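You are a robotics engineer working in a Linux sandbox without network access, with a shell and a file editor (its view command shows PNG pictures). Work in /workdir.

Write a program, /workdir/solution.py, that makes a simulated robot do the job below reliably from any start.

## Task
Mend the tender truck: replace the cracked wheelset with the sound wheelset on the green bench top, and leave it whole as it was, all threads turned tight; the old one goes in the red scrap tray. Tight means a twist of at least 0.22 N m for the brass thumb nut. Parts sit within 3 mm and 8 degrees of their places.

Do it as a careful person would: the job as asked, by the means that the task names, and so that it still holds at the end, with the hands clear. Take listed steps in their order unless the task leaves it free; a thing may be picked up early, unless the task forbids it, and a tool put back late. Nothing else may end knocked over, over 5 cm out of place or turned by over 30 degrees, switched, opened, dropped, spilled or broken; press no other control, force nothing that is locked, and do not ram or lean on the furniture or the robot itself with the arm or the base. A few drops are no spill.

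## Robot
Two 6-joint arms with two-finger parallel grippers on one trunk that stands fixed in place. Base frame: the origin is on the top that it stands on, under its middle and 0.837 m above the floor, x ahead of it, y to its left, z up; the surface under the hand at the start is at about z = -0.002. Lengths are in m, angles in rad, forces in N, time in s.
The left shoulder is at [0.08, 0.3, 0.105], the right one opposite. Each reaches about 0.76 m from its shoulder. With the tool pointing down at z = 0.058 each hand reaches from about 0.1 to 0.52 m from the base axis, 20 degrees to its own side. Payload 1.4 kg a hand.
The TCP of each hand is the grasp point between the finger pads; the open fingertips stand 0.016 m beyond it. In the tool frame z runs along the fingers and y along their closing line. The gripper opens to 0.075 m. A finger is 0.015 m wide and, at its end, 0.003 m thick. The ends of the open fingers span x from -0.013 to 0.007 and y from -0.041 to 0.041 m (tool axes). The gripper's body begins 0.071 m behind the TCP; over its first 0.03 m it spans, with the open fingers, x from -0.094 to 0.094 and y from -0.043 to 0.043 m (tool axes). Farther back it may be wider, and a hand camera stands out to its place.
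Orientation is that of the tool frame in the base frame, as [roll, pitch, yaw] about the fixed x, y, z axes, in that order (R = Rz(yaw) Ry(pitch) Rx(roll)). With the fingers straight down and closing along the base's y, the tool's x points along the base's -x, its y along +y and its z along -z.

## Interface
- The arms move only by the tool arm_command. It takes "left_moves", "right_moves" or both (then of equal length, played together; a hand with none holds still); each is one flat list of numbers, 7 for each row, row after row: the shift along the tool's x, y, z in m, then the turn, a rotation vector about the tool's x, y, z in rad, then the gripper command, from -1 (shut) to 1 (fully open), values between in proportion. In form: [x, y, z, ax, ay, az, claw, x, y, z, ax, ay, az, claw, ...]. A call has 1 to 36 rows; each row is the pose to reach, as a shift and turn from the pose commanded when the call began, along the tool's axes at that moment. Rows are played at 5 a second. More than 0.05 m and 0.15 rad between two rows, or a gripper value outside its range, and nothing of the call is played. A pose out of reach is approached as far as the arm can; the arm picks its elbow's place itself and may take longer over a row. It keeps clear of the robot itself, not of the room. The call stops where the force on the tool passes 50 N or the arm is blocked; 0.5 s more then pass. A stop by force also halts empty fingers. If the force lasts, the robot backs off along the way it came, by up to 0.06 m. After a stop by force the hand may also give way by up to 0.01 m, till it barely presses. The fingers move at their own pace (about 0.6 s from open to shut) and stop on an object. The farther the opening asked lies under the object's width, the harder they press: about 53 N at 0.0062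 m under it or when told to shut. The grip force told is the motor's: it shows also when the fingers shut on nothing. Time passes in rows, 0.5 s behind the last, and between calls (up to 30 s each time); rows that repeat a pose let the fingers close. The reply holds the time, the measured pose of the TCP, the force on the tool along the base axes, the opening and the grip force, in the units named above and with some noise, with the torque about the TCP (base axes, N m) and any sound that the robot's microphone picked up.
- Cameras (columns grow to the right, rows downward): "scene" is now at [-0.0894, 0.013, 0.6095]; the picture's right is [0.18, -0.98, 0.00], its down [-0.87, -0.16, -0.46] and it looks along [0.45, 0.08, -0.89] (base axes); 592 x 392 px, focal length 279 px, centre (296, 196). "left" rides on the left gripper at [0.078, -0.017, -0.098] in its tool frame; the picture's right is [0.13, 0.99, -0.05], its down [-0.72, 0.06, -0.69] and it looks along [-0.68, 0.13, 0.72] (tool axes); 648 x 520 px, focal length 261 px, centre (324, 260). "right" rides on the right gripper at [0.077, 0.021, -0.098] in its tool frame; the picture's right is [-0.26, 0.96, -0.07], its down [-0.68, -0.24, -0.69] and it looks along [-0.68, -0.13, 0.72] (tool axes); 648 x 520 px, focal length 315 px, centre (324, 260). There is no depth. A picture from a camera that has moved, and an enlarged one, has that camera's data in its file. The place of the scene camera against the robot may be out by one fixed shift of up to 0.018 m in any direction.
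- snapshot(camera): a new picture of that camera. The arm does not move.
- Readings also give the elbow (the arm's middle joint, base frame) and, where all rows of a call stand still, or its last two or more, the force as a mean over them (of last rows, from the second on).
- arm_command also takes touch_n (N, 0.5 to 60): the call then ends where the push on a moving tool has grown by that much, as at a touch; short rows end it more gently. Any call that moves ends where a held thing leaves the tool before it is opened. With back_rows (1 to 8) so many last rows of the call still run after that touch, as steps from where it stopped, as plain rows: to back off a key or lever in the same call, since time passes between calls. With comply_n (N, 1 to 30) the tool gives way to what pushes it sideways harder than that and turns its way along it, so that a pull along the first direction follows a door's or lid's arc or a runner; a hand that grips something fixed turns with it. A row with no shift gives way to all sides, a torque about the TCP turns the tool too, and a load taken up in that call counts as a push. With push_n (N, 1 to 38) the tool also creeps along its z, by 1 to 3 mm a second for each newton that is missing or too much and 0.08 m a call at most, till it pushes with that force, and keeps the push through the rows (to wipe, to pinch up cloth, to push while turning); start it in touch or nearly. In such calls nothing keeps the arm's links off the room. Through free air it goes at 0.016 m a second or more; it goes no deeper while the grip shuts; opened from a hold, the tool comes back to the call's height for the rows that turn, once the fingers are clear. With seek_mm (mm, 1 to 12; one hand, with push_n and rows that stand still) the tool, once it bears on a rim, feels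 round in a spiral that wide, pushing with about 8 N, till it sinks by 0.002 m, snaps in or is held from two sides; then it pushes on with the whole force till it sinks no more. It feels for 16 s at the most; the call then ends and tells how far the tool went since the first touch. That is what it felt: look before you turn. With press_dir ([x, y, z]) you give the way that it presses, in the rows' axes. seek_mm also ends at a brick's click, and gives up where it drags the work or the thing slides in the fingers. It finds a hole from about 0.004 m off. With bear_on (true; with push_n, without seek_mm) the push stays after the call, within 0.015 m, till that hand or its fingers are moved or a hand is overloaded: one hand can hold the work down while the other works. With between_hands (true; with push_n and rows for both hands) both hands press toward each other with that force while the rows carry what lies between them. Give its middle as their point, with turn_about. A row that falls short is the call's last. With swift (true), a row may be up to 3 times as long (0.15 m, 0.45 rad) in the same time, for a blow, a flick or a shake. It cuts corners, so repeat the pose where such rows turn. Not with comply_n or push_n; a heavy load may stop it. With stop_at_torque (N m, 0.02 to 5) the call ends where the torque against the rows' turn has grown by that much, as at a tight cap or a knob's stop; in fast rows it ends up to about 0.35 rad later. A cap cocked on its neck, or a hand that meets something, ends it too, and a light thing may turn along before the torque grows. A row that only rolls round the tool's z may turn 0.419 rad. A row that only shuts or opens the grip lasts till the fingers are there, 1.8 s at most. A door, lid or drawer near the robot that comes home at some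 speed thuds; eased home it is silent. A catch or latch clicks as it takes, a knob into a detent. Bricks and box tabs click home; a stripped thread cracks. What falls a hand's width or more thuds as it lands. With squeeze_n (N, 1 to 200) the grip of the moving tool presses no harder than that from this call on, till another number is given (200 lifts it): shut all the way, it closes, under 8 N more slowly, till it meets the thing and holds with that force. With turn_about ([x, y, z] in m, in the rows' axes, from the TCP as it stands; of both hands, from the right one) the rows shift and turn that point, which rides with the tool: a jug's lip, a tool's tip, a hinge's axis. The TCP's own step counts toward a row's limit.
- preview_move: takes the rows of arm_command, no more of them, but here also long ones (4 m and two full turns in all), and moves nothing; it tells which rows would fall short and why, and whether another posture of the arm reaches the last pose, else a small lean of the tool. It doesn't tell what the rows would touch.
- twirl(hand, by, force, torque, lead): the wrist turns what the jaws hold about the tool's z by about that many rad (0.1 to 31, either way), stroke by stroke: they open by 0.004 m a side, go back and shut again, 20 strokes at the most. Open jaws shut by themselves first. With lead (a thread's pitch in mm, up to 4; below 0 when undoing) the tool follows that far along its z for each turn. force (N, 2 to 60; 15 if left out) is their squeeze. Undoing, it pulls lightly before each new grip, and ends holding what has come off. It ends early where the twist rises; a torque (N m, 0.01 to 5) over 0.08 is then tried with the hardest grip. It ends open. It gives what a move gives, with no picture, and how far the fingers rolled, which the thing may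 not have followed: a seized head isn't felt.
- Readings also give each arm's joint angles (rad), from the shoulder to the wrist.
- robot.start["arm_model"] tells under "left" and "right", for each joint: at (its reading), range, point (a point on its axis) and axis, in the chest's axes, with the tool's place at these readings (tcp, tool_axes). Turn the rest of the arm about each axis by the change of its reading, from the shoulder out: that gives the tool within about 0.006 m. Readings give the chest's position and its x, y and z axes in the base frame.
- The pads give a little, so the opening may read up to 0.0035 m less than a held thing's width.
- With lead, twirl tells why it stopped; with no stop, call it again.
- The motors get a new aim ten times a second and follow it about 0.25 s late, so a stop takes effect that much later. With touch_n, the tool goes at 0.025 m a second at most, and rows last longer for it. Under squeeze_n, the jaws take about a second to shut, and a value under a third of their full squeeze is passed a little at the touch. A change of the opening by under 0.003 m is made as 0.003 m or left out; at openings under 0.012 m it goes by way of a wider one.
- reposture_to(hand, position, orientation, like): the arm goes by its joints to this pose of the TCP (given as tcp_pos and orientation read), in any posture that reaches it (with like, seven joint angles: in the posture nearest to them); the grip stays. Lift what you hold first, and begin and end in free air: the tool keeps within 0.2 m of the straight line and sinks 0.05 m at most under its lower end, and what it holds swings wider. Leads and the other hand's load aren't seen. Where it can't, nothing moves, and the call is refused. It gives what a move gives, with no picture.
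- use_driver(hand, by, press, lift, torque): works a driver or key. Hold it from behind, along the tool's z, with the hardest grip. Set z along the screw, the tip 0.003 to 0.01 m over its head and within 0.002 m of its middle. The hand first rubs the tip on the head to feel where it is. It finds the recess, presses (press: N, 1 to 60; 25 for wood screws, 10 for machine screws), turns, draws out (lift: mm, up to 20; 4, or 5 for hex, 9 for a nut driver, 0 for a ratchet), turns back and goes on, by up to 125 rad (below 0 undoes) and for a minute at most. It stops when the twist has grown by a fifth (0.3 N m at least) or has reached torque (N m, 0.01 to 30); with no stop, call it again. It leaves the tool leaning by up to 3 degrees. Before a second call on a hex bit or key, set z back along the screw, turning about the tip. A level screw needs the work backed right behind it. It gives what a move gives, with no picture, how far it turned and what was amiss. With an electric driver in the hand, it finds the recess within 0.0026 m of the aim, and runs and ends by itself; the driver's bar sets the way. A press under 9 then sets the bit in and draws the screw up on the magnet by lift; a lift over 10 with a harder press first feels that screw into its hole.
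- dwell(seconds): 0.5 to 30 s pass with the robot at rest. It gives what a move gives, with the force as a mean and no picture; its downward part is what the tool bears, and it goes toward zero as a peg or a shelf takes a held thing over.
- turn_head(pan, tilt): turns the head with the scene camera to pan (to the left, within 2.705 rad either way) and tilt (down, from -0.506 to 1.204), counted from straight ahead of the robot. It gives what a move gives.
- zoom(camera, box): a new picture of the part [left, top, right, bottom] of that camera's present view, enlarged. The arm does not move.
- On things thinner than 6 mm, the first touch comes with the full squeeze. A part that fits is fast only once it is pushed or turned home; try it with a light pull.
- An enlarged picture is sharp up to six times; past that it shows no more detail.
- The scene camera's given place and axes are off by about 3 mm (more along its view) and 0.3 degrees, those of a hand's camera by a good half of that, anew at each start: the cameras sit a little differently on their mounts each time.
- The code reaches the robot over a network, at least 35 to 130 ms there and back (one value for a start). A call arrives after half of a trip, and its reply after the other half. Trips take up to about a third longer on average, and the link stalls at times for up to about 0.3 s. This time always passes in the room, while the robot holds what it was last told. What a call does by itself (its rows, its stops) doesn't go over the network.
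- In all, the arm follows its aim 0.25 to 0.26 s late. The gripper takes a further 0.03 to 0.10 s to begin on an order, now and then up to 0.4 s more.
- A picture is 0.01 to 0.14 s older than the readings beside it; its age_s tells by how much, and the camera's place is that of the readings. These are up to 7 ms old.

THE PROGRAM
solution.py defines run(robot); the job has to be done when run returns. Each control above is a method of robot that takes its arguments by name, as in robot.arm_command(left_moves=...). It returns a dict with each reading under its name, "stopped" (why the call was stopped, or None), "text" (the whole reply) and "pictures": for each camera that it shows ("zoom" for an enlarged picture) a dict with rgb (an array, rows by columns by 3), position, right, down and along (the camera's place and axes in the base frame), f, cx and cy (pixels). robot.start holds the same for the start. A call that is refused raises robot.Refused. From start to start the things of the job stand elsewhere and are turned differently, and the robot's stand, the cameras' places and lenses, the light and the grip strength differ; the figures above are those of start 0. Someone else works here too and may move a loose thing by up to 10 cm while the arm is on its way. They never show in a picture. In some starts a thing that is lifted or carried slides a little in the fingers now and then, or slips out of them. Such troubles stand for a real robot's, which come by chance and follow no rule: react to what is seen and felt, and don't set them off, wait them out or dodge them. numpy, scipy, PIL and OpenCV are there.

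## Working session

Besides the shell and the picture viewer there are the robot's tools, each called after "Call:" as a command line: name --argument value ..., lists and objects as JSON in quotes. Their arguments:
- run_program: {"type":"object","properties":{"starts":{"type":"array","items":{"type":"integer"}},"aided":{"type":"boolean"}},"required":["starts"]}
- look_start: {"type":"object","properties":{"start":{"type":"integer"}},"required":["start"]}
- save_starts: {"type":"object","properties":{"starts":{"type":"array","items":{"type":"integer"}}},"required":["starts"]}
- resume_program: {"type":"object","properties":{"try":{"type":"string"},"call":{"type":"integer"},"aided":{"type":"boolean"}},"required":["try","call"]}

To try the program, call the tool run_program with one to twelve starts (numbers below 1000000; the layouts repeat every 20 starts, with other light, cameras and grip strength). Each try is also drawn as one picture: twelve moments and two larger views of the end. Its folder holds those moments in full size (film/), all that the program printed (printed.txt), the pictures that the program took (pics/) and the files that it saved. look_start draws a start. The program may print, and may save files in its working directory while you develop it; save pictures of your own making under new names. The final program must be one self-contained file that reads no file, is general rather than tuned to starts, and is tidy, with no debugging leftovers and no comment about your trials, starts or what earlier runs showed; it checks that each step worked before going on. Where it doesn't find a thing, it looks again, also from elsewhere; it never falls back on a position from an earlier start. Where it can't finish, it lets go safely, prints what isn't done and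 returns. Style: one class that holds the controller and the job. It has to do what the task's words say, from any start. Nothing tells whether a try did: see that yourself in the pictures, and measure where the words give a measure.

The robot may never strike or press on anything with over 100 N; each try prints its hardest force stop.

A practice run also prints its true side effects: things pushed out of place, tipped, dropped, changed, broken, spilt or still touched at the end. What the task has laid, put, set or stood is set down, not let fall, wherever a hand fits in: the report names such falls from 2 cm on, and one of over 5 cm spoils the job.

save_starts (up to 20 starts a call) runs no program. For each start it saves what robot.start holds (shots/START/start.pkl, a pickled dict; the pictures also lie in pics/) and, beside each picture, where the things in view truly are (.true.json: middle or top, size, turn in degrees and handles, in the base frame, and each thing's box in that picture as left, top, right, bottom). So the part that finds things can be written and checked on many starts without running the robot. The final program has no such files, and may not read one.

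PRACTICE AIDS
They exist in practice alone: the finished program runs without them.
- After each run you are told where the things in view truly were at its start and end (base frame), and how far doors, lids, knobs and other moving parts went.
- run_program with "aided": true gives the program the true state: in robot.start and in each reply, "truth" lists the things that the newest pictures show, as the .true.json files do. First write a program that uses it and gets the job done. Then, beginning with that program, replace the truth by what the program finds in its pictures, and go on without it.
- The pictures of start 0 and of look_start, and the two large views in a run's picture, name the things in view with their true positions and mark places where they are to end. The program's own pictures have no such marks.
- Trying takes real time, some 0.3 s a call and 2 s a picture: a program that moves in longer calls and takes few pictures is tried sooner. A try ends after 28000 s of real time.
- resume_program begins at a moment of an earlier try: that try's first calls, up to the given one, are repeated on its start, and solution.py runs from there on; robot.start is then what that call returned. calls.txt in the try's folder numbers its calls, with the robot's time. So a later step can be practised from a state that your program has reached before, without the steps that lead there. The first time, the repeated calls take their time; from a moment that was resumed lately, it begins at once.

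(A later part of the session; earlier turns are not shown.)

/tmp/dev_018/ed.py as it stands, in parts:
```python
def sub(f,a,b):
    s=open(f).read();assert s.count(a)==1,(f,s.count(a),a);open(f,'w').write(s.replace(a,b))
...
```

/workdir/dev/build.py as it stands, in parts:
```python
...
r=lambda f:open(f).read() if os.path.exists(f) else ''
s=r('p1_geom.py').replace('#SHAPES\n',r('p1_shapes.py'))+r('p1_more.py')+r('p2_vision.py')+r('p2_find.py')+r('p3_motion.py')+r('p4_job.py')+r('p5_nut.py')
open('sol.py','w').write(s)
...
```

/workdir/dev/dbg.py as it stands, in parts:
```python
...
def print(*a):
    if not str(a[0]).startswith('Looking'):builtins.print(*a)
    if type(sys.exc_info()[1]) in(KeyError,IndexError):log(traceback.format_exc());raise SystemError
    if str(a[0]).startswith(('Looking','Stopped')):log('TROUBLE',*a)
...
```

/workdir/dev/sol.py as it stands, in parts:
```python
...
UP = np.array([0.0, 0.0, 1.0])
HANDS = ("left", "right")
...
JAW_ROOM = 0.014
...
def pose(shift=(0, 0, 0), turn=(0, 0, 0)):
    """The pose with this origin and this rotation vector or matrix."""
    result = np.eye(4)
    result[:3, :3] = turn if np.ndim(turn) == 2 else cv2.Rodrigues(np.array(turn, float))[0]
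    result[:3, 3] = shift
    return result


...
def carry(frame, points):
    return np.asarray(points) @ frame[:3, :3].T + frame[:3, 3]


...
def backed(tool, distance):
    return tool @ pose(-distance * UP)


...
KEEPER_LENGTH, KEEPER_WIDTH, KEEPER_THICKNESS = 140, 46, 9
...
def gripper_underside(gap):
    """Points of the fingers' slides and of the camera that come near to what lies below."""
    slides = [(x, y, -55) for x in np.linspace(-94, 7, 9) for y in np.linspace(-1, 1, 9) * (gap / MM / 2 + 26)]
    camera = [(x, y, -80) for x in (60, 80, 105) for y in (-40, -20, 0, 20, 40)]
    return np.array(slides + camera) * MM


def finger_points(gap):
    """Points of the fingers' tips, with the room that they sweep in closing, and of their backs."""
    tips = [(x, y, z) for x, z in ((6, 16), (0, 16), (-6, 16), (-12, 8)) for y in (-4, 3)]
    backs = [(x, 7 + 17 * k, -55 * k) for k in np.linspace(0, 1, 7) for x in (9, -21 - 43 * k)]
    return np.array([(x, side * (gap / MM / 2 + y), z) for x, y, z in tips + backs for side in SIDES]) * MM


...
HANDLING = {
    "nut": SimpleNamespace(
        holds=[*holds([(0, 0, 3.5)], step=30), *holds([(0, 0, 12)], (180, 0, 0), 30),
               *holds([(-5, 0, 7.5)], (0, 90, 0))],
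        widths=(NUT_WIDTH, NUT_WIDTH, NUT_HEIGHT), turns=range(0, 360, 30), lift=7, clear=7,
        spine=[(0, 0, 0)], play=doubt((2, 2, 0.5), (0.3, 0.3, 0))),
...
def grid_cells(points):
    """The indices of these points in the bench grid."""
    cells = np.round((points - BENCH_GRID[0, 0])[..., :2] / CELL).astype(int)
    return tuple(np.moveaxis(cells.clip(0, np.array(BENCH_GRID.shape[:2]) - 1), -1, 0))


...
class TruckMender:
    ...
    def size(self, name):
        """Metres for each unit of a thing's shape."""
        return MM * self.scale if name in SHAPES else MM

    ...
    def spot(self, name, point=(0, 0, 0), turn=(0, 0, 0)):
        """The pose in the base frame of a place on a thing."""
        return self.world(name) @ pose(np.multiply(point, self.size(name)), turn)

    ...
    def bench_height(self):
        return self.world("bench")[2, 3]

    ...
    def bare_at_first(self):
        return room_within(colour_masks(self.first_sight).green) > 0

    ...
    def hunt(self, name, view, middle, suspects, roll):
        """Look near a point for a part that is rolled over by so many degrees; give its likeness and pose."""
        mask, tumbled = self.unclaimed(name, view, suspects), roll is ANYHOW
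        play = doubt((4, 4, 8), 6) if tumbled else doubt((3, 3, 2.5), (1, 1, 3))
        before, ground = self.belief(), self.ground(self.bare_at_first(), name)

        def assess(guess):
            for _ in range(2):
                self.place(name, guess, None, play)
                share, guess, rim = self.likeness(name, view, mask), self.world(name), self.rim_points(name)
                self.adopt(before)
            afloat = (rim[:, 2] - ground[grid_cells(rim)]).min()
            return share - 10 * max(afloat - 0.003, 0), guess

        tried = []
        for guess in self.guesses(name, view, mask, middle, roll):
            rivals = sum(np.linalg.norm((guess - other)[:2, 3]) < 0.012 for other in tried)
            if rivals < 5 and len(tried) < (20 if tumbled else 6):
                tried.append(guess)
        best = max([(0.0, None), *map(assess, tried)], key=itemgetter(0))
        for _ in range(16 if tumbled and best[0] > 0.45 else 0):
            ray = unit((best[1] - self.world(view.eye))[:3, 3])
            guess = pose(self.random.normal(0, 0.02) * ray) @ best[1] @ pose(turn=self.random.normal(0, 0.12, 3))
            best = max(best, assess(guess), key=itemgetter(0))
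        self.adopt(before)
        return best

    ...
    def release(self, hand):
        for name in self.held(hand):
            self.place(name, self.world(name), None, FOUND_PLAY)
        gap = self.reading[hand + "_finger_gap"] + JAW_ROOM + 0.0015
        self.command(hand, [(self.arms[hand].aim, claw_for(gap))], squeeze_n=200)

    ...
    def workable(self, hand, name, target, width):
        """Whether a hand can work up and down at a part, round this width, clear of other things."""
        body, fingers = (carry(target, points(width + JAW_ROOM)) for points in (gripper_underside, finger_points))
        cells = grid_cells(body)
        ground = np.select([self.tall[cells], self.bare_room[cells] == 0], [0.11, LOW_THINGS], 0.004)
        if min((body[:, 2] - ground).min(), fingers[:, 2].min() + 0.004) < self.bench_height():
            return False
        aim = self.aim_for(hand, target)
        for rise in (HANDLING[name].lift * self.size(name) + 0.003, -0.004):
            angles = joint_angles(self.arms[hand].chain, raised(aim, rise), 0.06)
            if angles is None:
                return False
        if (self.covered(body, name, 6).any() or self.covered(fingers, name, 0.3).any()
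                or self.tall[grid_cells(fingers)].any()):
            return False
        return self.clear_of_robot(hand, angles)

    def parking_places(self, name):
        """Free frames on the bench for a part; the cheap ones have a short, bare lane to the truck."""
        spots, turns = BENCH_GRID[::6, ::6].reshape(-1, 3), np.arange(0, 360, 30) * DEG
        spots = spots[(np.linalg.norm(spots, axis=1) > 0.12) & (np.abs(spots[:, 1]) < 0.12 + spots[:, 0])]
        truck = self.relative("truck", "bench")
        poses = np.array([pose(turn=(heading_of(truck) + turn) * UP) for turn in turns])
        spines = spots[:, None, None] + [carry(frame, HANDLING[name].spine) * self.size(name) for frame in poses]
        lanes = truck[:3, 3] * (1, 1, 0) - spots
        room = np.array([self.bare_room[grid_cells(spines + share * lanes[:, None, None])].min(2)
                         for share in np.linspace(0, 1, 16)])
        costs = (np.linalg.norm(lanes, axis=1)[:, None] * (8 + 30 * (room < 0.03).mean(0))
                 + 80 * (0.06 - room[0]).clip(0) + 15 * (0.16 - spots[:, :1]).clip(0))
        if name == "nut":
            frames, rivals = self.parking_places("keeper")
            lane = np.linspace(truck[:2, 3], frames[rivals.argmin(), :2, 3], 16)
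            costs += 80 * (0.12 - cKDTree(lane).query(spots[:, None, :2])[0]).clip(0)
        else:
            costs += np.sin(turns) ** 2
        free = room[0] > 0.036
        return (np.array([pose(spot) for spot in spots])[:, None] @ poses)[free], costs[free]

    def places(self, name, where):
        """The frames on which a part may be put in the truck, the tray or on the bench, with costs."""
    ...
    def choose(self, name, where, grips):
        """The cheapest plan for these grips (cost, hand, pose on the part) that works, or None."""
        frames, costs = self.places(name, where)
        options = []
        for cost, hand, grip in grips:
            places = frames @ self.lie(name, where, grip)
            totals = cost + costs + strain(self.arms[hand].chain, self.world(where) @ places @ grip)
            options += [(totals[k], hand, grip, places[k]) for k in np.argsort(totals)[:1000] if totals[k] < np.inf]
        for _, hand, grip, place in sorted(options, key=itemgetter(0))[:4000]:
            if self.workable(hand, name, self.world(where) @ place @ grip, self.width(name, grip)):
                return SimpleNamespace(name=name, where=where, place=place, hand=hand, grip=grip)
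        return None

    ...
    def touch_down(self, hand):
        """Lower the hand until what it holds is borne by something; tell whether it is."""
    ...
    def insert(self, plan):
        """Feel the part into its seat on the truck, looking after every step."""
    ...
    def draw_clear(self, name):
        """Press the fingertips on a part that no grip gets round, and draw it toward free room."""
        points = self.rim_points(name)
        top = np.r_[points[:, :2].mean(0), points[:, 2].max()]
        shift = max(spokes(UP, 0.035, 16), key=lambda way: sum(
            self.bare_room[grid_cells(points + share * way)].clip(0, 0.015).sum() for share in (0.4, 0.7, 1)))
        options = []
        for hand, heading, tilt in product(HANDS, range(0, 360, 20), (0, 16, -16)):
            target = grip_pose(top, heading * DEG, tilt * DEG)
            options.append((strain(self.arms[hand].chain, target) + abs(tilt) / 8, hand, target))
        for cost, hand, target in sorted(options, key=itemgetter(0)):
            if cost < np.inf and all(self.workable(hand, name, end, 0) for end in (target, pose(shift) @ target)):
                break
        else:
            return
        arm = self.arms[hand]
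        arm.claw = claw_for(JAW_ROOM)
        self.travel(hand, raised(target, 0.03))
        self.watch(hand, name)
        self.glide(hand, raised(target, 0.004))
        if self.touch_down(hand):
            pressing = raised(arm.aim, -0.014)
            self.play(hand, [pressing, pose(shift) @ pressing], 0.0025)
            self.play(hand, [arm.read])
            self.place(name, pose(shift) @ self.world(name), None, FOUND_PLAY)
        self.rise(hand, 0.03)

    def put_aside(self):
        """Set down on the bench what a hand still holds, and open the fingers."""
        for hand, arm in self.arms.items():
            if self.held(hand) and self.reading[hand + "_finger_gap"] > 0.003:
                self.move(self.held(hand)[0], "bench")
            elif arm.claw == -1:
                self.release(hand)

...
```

```bash
cd /workdir/dev; sed -n 1500,1800p sol.py; cat dbg.py; cat xa.py
```

```text
        before = self.belief()
        self.unsettle(name, 2 if self.frames[name].parent == "truck" else 0.5)
        share = self.fit([self.view("scene", self.world(name)[:3, 3], 0.27)], [name])[name]
        self.adopt(before)
        return share > {"nut": 0.68, "keeper": 0.82}.get(name, 0.6)

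    def orient_keeper(self, last):
        """Of the keeper's four poses that look alike, take the upright one that is nearest to its last."""
        alike = [backed(self.spot("keeper", KEEPER_THICKNESS / 2 * UP, turn), KEEPER_THICKNESS / 2 * self.size("keeper"))
                 for turn in np.pi * np.eye(4, 3)]
        nearest = min(alike, key=lambda frame: (frame[2, 2] < 0, angle_between(frame, last)))
        self.place("keeper", nearest, None, FOUND_PLAY)

    def regain(self, name):
        """Find a part again, with the hands empty and out of the way."""
        self.put_aside()
        self.withdraw()
        before, last = self.belief(), self.world(name)
        if name in self.seats:
            self.seat(name)
            if self.shows(name):
                return
            self.adopt(before)
        if self.setbacks % 3 and self.shows(name):
            return
        self.survey()
        if not self.find(name, last[:3, 3], self.newcomers(name, last[:3, 3]), (0, 90, 180, ANYHOW)):
            raise RuntimeError(f"the {name} is nowhere to be seen")
        if name == "keeper":
            self.orient_keeper(last)

    def lies_flat(self, name):
        """Whether a part lies flat on a bare stretch of the bench."""
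        points = self.rim_points(name)
        return points[:, 2].max() < self.bench_height() + 0.02 and self.bare_at_first()[grid_cells(points)].all()

    def move(self, name, where):
        """Bring a part to the bench, the tray or its seat, by way of the bench if need be."""
        reached = self.frames[name].parent or ("bench" if self.lies_flat(name) else None)
        for _ in range(4):
            if reached == where:
                return
            if reached not in HANDS:
                self.withdraw()
                self.survey()
            plan = self.plan(name, where)
            if not plan:
                if reached in (None, "bench"):
                    self.draw_clear(name)
                raise LookupError(f"no hand could move the {name} from where it was")
            if reached not in HANDS:
                self.pick(plan)
            (self.insert if plan.where == "truck" else self.set_down)(plan)
            self.let_go(plan)
            reached = plan.where
        raise RuntimeError(f"the {name} cannot be brought to the {where}")

    # ------------------------------------------------------------ turning the nut
    # A way of 1 tightens, and one of -1 undoes.

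    def nut_height(self):
        return self.frames["nut"].pose[2, 3] / MM

    def nut_grip(self, hand, way):
        """The grip on the nut at the start of a stroke, tilted as far as the arm's reach asks."""
        chain, nut = self.arms[hand].chain, self.level_pose("nut")
        x, y, _ = nut[:3, 3] - chain.points[0]
        tips = HANDLING["nut"].holds[0][:3, 3] * self.size("nut")
        for tilt in np.arange(0, 8, 0.5) * DEG:
            midway = grip_pose(tips, np.arctan2(y, x), tilt)
            if joint_angles(chain, raised(self.aim_for(hand, nut @ midway), 0.003)) is not None:
                break
        return midway @ pose(turn=-way * STROKE / 2 * UP)

    def reach_for_nut(self, way):
        """Bring the hand that is better placed for it round the nut."""
        def cost(hand):
            grip = self.nut_grip(hand, 0)
            return strain(self.arms[hand].chain, self.level_pose("nut") @ grip) + 30 * np.hypot(*grip[:2, 2])

        hand = min(HANDS, key=cost)
        self.withdraw()
        self.approach(hand, "nut", self.nut_grip(hand, way))
        return hand

    def stroke(self, hand, way, angle=STROKE, step=0.4, **options):
        """Take the nut, roll the wrist, let go and roll back; tell whether the twist ended the roll.

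        High on the stud the nut may be loose: there the hand bears down on it a little.
        """
        arm, start = self.arms[hand], self.arms[hand].aim
        lead = PITCH / (2 * np.pi)
        feed = 0.004 if self.nut_height() > KEEPER_THICKNESS + 4.2 * PITCH else way * angle * lead * MM
        self.command(hand, [(start @ pose(share * feed * UP, share * way * angle * UP), -1)
                            for share in np.linspace(0, 1, 1 + round(angle / step))],
                     squeeze_n=200, **options)
        stiff = "torque" in (self.reading["stopped"] or "")
        rolled, claw = turn_of(inverse(start) @ arm.aim)[2], claw_for(NUT_WIDTH * self.size("nut") + JAW_ROOM)
        back = [start @ pose(turn=roll * UP) for roll in np.linspace(rolled, 0, 2 + int(abs(rolled) / 0.41))]
        self.play(hand, [arm.read])
        self.command(hand, [(aim, claw) for aim in (arm.aim, *back)])
        self.seats["nut"] = (0, 0, max(self.nut_height() - lead * rolled, KEEPER_THICKNESS))
        self.centre(hand, "nut", self.nut_grip(hand, way))
        self.seats["nut"] = (0, 0, self.nut_height())
        return stiff

    def undo_nut(self):
        """Turn the nut back until it climbs no more."""
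        hand, heights = self.reach_for_nut(-1), [0, 0, 0]
        for _ in range(36):
            self.stroke(hand, -1)
            heights.append(self.nut_height())
            if KEEPER_THICKNESS + 3 * PITCH < heights[-1] < heights[-4] + 0.4 * PITCH:
                return
        raise RuntimeError("the nut does not come undone")

    def tighten_nut(self):
        hand = self.reach_for_nut(1)
        for _ in range(36):
            near = self.nut_height() < KEEPER_THICKNESS + 1.3 * PITCH
            if self.stroke(hand, 1, step=0.1 if near else 0.4, stop_at_torque=0.18) and near:
                if any(self.stroke(hand, 1, 0.875, 0.025, stop_at_torque=twist) for twist in (0.4, 0.33, 0.28)):
                    return
        raise RuntimeError("the nut does not come tight")

    # ------------------------------------------------------------ the job

    def prepare(self):
        """Place the cameras, and find the truck, the tray and the spare wheelset."""
        self.withdraw()
        for hand in HANDS:
            view = self.view(hand)
            self.fit([view], [hand])
            self.balance(view)
        before = self.belief()
        for pan, tilt in ((0.0, 1.1), (0.3, 1.0), (-0.3, 1.0)):
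            self.adopt(before)
            self.set_up_head(pan, tilt)
            if (self.find_truck() and self.find_tray()
                    and self.find("spare", self.world("cracked")[:3, 3], self.strange_wood(), [0])):
                break
        else:
            raise RuntimeError("the truck, the tray and the sound wheelset are not all to be seen")
        for hand in HANDS:
            if self.peer(hand, self.world("nut")[:3, 3]):
                self.look(hand, "truck")

    def take_nut_off(self):
        if self.frames["nut"].parent == "truck":
            self.undo_nut()
        self.move("nut", "bench")

    def scrap(self):
        """Lay the cracked wheelset in the tray, unless it has been laid there and still is."""
        self.withdraw()
        if not self.find_tray():
            raise RuntimeError("the scrap tray is nowhere to be seen")
        if not self.shows("cracked"):
            raise LookupError("the cracked wheelset is not where it was")
        points = carry(inverse(self.world("tray")), self.rim_points("cracked"))
        if "cracked" in self.seats or (np.abs(points[:, :2]) > self.tray_size / 2 + 0.004).any():
            self.move("cracked", "tray")

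    def put_nut_on(self):
        self.move("nut", "truck")
        self.tighten_nut()

    def centre_wheelsets(self):
        """Pinch a wheelset that has crept along its axle back to the middle of the truck."""
        for name in ("spare", "sound") * 2:
            offset = self.frames[name].pose[1, 3] * self.scale
            if abs(offset) > 1.6 * MM:
                self.withdraw()
                for _, hand, grip in self.possible_grips(name, 0.006)[:1]:
                    self.approach(hand, name, pose((0, -offset, 0)) @ grip)
                    self.pinch(hand, 10)
                    self.let_go(SimpleNamespace(name=name, hand=hand, where="truck"))

    def inspect(self):
        """With the hands clear, see that every part is in its place."""
        self.scrap()
        self.withdraw()
        for name in ("nut", "keeper", "spare", "sound"):
            self.seat(name)
            if not self.shows(name):
                raise RuntimeError(f"the {name} does not show in its seat")

    def persist(self, name, step):
        """Do a step with a part; where something is not as expected, find the part and start over."""
        for self.setbacks in range(18):
            try:
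                if self.setbacks and name:
                    self.regain(name)
                return step()
            except LookupError as trouble:
                print(f"Looking again: {trouble}.")
        raise RuntimeError(f"there is no getting on with the {name}")

    def give_up(self):
        """Set down what is held, on a free place or else right there, and take the hands away."""
        troubles = (LookupError, RuntimeError, self.robot.Refused)
        with suppress(*troubles):
            self.put_aside()
        for hand in filter(self.held, HANDS):
            with suppress(*troubles):
                self.touch_down(hand)
            self.release(hand)
        with suppress(*troubles):
            self.withdraw()

    def mend(self):
        steps = [("find the truck, the tray and the sound wheelset", None, self.prepare),
                 ("take the thumb nut off", "nut", self.take_nut_off),
                 ("take the keeper plate off", "keeper", lambda: self.move("keeper", "bench")),
                 ("scrap the cracked wheelset", "cracked", self.scrap),
                 ("fit the sound wheelset", "spare", lambda: self.move("spare", "truck")),
                 ("put the keeper plate back", "keeper", lambda: self.move("keeper", "truck")),
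                 ("put the nut on and tighten it", "nut", self.put_nut_on),
                 ("centre the wheelsets", "spare", self.centre_wheelsets),
                 ("check the work", "cracked", self.inspect)]
        try:
            while steps:
                self.persist(*steps[0][1:])
                steps.pop(0)
            print("The truck is mended, and the cracked wheelset lies in the scrap tray.")
        except (RuntimeError, self.robot.Refused) as trouble:
            self.give_up()
            print(f"Stopped: {trouble}. Not done: {'; '.join(step[0] for step in steps)}.")


def run(robot):
    TruckMender(robot).mend()
import sys, pickle, time, traceback, builtins
OUT=open('out.txt','w',buffering=1)
def log(*a): OUT.write(' '.join(map(str,a))+'\n')
def print(*a):
    if not str(a[0]).startswith('Looking'):builtins.print(*a)
    if type(sys.exc_info()[1]) in(KeyError,IndexError):log(traceback.format_exc());raise SystemError
    if str(a[0]).startswith(('Looking','Stopped')):log('TROUBLE',*a)
def mm(v): return np.round(np.asarray(v)*1e3,1).tolist()
def dg(v): return np.round(np.asarray(v)/DEG,1).tolist()
class Spy:
    def __init__(s,r):
        s.r=r;s.start=r.start;s.Refused=r.Refused;s.n=0;s.m=None;s.tape=[('start',{},s.strip(r.start))];s.truth=r.start.get('truth');s.npic=0
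    def strip(s,r): return {**r,'pictures':{c:{k:v for k,v in p.items() if k!='rgb'} for c,p in r.get('pictures',{}).items()}}
    def __getattr__(s,name):
        def f(**k):
            s.n+=1
            try: r=getattr(s.r,name)(**k)
            except s.Refused as e: log(s.n,name,'REFUSED',e);raise
            s.tape.append((name,k,s.strip(r)))
            if r.get('truth'):s.truth=r['truth']
            if r.get('pictures'): s.npic+=1
            h=k.get('hand') or ('left' if 'left_moves' in k else 'right' if 'right_moves' in k else None)
            if h and h+'_tcp_pos' in r:
                extra=[l for l in r['text'].split('\n') if not l.startswith(('left_','right_','chest','head','time','left joints allow','right joints allow'))]
                mv=k.get(h+'_moves');o={a:(np.round(b,3).tolist()) for a,b in k.items() if 'moves' not in a and a!='hand'}
                want=''
                if mv and s.m: want='n%d aim%s'%(len(mv)//7,mm(carry(s.m.arms[h].aim,mv[-7:-4])))
                log(s.n,'%.0fs'%r['time'],name[:5],h[0],want,o or '','at',mm(r[h+'_tcp_pos']),'F',r[h+'_ft_force'],'Tz',r[h+'_ft_torque'][2],'gap',mm(r[h+'_finger_gap']),r[h+'_gripper_force'],'q',np.round(r[h+'_joint angles'][4:7:2],2).tolist(),r['stopped'] or '',extra or '')
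            return r
        return f
class Dbg(TruckMender):
    DRAW=True;quiet=False
    def hunt(s,n,v,*a):
        s.quiet=True;q,p=super().hunt(n,v,*a);s.quiet=False
        if p is not None:
            b=s.belief();s.place(n,p,None,doubt(0,0));log('   hunt@%d'%s.robot.n,v.camera,n,'%.2f'%q,mm(p[:3,3]),dg(np.arccos(p[2,2])))
            if s.DRAW:cv2.imwrite('f%03d_h.jpg'%s.robot.n,s.draw(v,[n]),[1,85])
            s.adopt(b)
        return q,p
    def fit(s,views,names):
        q=super().fit(views,names)
        if s.quiet:return q
        log('   fit@%d'%s.robot.n,'+'.join(v.camera for v in views),' '.join('%s=%.2f'%x for x in q.items()),'s=%.4f'%s.scale)
        if s.DRAW:
            for i,v in enumerate(views): cv2.imwrite('f%03d_%d%s.jpg'%(s.robot.n,i,v.camera[0]),s.draw(v,names),[1,85])
        return q
    def draw(s,v,names,z=1.2):
        o=s.outline(v,names);im=cv2.resize(v.picture['rgb'][...,::-1],None,fx=z,fy=z,interpolation=cv2.INTER_CUBIC)
        if len(o.points)>1:
            for u,n,a in zip(o.pixels,o.normals,nearest_edges(v.image,o.pixels,o.normals,1)[2]):
                t=n[::-1]*[1,-1]*1.2
                p,q=[tuple(np.round(((u+k*t+.5)*z-.5)*16).astype(int).tolist()) for k in(-1,1)]
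                cv2.line(im,p,q,(255,255,0) if a>0.4 else (255,0,255),1,cv2.LINE_AA,4)
        return im
    def tell(s,*names):
        key={'nut':'thumb nut','keeper':'keeper plate','cracked':'cracked wheelset','spare':'sound wheelset','sound':'sound wheelset','truck':'walnut tender truck'}
        for n in names:
            p=s.spot(n,(0,0,{'nut':7.5,'keeper':4.5,'truck':-14.5}.get(n,0)))[:3,3]
            c=[t for t in s.robot.truth or [] if key[n] in t['name'] and 'centre' in t]
            R=s.relative(n,'truck');line=['   ',n,'in truck',mm(R[:3,3]),dg(turn_of(R))]
            if c:
                t=min(c,key=lambda t:np.linalg.norm(t['centre']-p));line+=['| true',t['centre'],t['yaw'],t['tilt'],'err',mm(p-t['centre'])]
                if n=='truck':line+=['scale %.4f true %.4f'%(s.scale,t['size'][0]/.176),'bench',mm(s.bench_height()),[t['foot_top_z'][0] for t in s.robot.truth if 'leaflet' in t['name']][:1]]
            log(*line)
    def rel(s,n,h):
        R=s.relative(n,h);log('   ',n,'in',h,mm(R[:3,3]),dg(turn_of(R@pose(turn=(0,np.pi,0)))),'hand err',mm((s.world(h)-s.arms[h].read)[:3,3]),dg(turn_of(s.world(h)@inverse(s.arms[h].read))))
    def watch(s,h,n,w=None,pulling=False):
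        try: super().watch(h,n,w,pulling)
        finally:
            s.rel(n,h);s.tell(n)
            if pulling:log('    PULL',n,mm(s.relative(n,'truck')[2,3]),'truck',mm(s.frames['truck'].pose[2,3]-JIG_DEPTH*MM),dg(turn_of(s.frames['truck'].pose)),'true',[(t['centre'][2],t['tilt']) for t in s.robot.truth or [] if t['name'] in('walnut tender truck','brass thumb nut')])
    def plan(s,n,w):
        t=time.process_time();k=s.robot.n;p=super().plan(n,w)
        if not p:return log('PLAN none',n)
        G=s.world(p.where)@p.place
        log('PLAN',n,p.where,p.hand,'tips',mm(carry(p.grip,(0,0,FINGERTIP))),'head',dg(heading_of(p.grip,1)-np.pi/2),'tilt',dg(np.arccos(-p.grip[2,2])),'goal',mm(G[:3,3]),dg(heading_of(G)),'%.1fs'%(time.process_time()-t),s.robot.n-k);return p
    def prepare(s):
        super().prepare();s.view('scene');s.tell('truck','spare');s.save()
    def undo_nut(s):
        log('STEP undo');super().undo_nut();s.save()
    def move(s,n,w):
        log('STEP',n,w);super().move(n,w);s.save()
    def tighten_nut(s):
        log('STEP tighten');super().tighten_nut();s.tell('spare','sound','keeper');s.save()
    def regain(s,n):
        if RESUME and s.setbacks>9:raise SystemError
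        s.save();super().regain(n);log('REGAINED',s.frames[n].parent);s.tell(n)
    def save(s):
        pickle.dump({k:v for k,v in vars(s).items() if k!='robot'},open('state%d.pkl'%s.robot.n,'wb'));log('   SAVED',s.robot.n)
def upgrade(m):
    for h,a in m.arms.items():
        if not hasattr(a,'error'):a.error=pose((m.world(h)-a.read)[:3,3],turn_of(m.world(h)@inverse(a.read)))
    for k in('bare_room','tall','first_sight'):
        v=getattr(m,k,None)
        if v is not None and len(v)==280:setattr(m,k,np.concatenate([v[:40][::-1],v]))
RESUME=None
def run(robot):
    spy=Spy(robot);t=time.time()
    try:
        if RESUME:
            m=Dbg.__new__(Dbg);vars(m).update(pickle.load(open('/workdir/runs/%s/state%d.pkl'%RESUME,'rb')));m.robot=spy;spy.n=RESUME[1]
            upgrade(m)
            for n,f in m.frames.items():
                if n in SHAPES:f.shape=SHAPES[n]
        else: m=Dbg(spy)
        spy.m=m;trial(m)
    except Exception: log(traceback.format_exc());print('EXC',traceback.format_exc().split('\n')[-2])
    log('real %.0f s'%(time.time()-t));pickle.dump(spy.tape,open('tape.pkl','wb'))
def trial(m): m.mend()
```

```bash
cd /workdir/dev; cat > /tmp/e.py <<'EOF'
import sys; sys.path.insert(0,'/workdir/dev')
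from ed import *
sub('p4_job.py','''        alike = [backed(self.spot("keeper", KEEPER_THICKNESS / 2 * UP, turn), KEEPER_THICKNESS / 2 * self.size("keeper"))
                 for turn in np.pi * np.eye(4, 3)]
''','''        half = KEEPER_THICKNESS / 2
        alike = [backed(self.spot("keeper", half * UP, turn), half * self.size("keeper"))
                 for turn in np.pi * np.eye(4, 3)]
''')
EOF
python3 /tmp/e.py; python3 build.py; awk 'length>112 {print FILENAME": "FNR": "length}' sol.py; python3 - <<'EOF'
import ast,re,collections
s=open('/workdir/dev/sol.py').read()
t=ast.parse(s)
names=[n.name for n in ast.walk(t) if isinstance(n,(ast.FunctionDef,ast.ClassDef))]
for n in t.body:
    if isinstance(n,ast.Assign):
        names+=[x.id for tg in n.targets for x in ast.walk(tg) if isinstance(x,ast.Name)]
    if isinstance(n,(ast.Import,ast.ImportFrom)): names+=[a.asname or a.name for a in n.names]
use=collections.Counter([n.id for n in ast.walk(t) if isinstance(n,ast.Name) and isinstance(n.ctx,ast.Load)]+[n.attr for n in ast.walk(t) if isinstance(n,ast.Attribute)])
print('unused',[n for n in names if not use[n]])
for f in ast.walk(t):
    if isinstance(f,ast.FunctionDef):
        st={n.id for n in ast.walk(f) if isinstance(n,ast.Name) and isinstance(n.ctx,ast.Store)}|{a.arg for a in f.args.args}
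        ld={n.id for n in ast.walk(f) if isinstance(n,ast.Name) and isinstance(n.ctx,ast.Load)}
        if st-ld-{'_'}:print(f.name,st-ld-{'_'})
EOF
grep -n "^def zoom_box" -B3 sol.py; head -3 p1_more.py; tail -3 p1_geom.py | cat -A | cut -c1-60
```

```text
sol.py: 1013: 113
sol.py: 1205: 114
sol.py: 1226: 113
sol.py: 1265: 116
sol.py: 1474: 114
sol.py: 1535: 113
unused ['run', '__init__']
381-    distances = maps.take((direction * height + row) * width + column, mode="clip")
382-    return np.where(inside, np.exp(-0.5 * (distances / spread) ** 2), 0.25) @ weights / weights.sum()
383-
384:def zoom_box(picture, middle, width):

def zoom_box(picture, middle, width):
    """The pixel box of this width in metres round a point in the camera's axes, if it is smaller."""
    inside = (column >= 0) & (column < width) & (row >= 0) &
    distances = maps.take((direction * height + row) * width
    return np.where(inside, np.exp(-0.5 * (distances / sprea
```

```bash
cd /workdir/dev; cat > /tmp/e.py <<'EOF'
import sys; sys.path.insert(0,'/workdir/dev')
from ed import *
s=open('/workdir/dev/p1_more.py').read(); open('/workdir/dev/p1_more.py','w').write('\n'+s)
sub('p2_find.py','''            guess = pose(self.random.normal(0, 0.02) * ray) @ best[1] @ pose(turn=self.random.normal(0, 0.12, 3))
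            best = max(best, assess(guess), key=itemgetter(0))
''','''            shift, turn = self.random.normal(0, 0.02) * ray, self.random.normal(0, 0.12, 3)
            best = max(best, assess(pose(shift) @ best[1] @ pose(turn=turn)), key=itemgetter(0))
''')
sub('p4_job.py','''        body, fingers = (carry(target, points(width + JAW_ROOM)) for points in (gripper_underside, finger_points))
''','''        body = carry(target, gripper_underside(width + JAW_ROOM))
        fingers = carry(target, finger_points(width + JAW_ROOM))
''')
sub('p4_job.py','''        spines = spots[:, None, None] + [carry(frame, HANDLING[name].spine) * self.size(name) for frame in poses]
''','''        spine = np.multiply(HANDLING[name].spine, self.size(name))
        spines = spots[:, None, None] + [carry(frame, spine) for frame in poses]
''')
sub('p4_job.py','''            options += [(totals[k], hand, grip, places[k]) for k in np.argsort(totals)[:1000] if totals[k] < np.inf]
''','''            cheapest = np.argsort(totals)[:1000]
            options += [(totals[k], hand, grip, places[k]) for k in cheapest if totals[k] < np.inf]
''')
sub('p4_job.py','''            if cost < np.inf and all(self.workable(hand, name, end, 0) for end in (target, pose(shift) @ target)):
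''','''            ends = target, pose(shift) @ target
            if cost < np.inf and all(self.workable(hand, name, end, 0) for end in ends):
''')
sub('p4_job.py','''        return points[:, 2].max() < self.bench_height() + 0.02 and self.bare_at_first()[grid_cells(points)].all()
''','''        low = points[:, 2].max() < self.bench_height() + 0.02
        return low and self.bare_at_first()[grid_cells(points)].all()
''')
sub('p5_nut.py','''        troubles = (LookupError, RuntimeError, self.robot.Refused)
        with suppress(*troubles):
            self.put_aside()
        for hand in filter(self.held, HANDS):
            with suppress(*troubles):
                self.touch_down(hand)
            self.release(hand)
        with suppress(*troubles):
''','''        with suppress(Exception):
            self.put_aside()
        for hand in filter(self.held, HANDS):
            with suppress(Exception):
                self.touch_down(hand)
            self.release(hand)
        with suppress(Exception):
''')
sub('p5_nut.py','''        except (RuntimeError, self.robot.Refused) as trouble:
''','''        except Exception as trouble:
''')
EOF
python3 /tmp/e.py; python3 build.py dbg.py xa.py; awk 'length>112 {print FILENAME": "FNR": "length}' sol.py; python3 -c "
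import ast;ast.parse(open('/workdir/solution.py').read());print('ok')"
```

```text
ok
```

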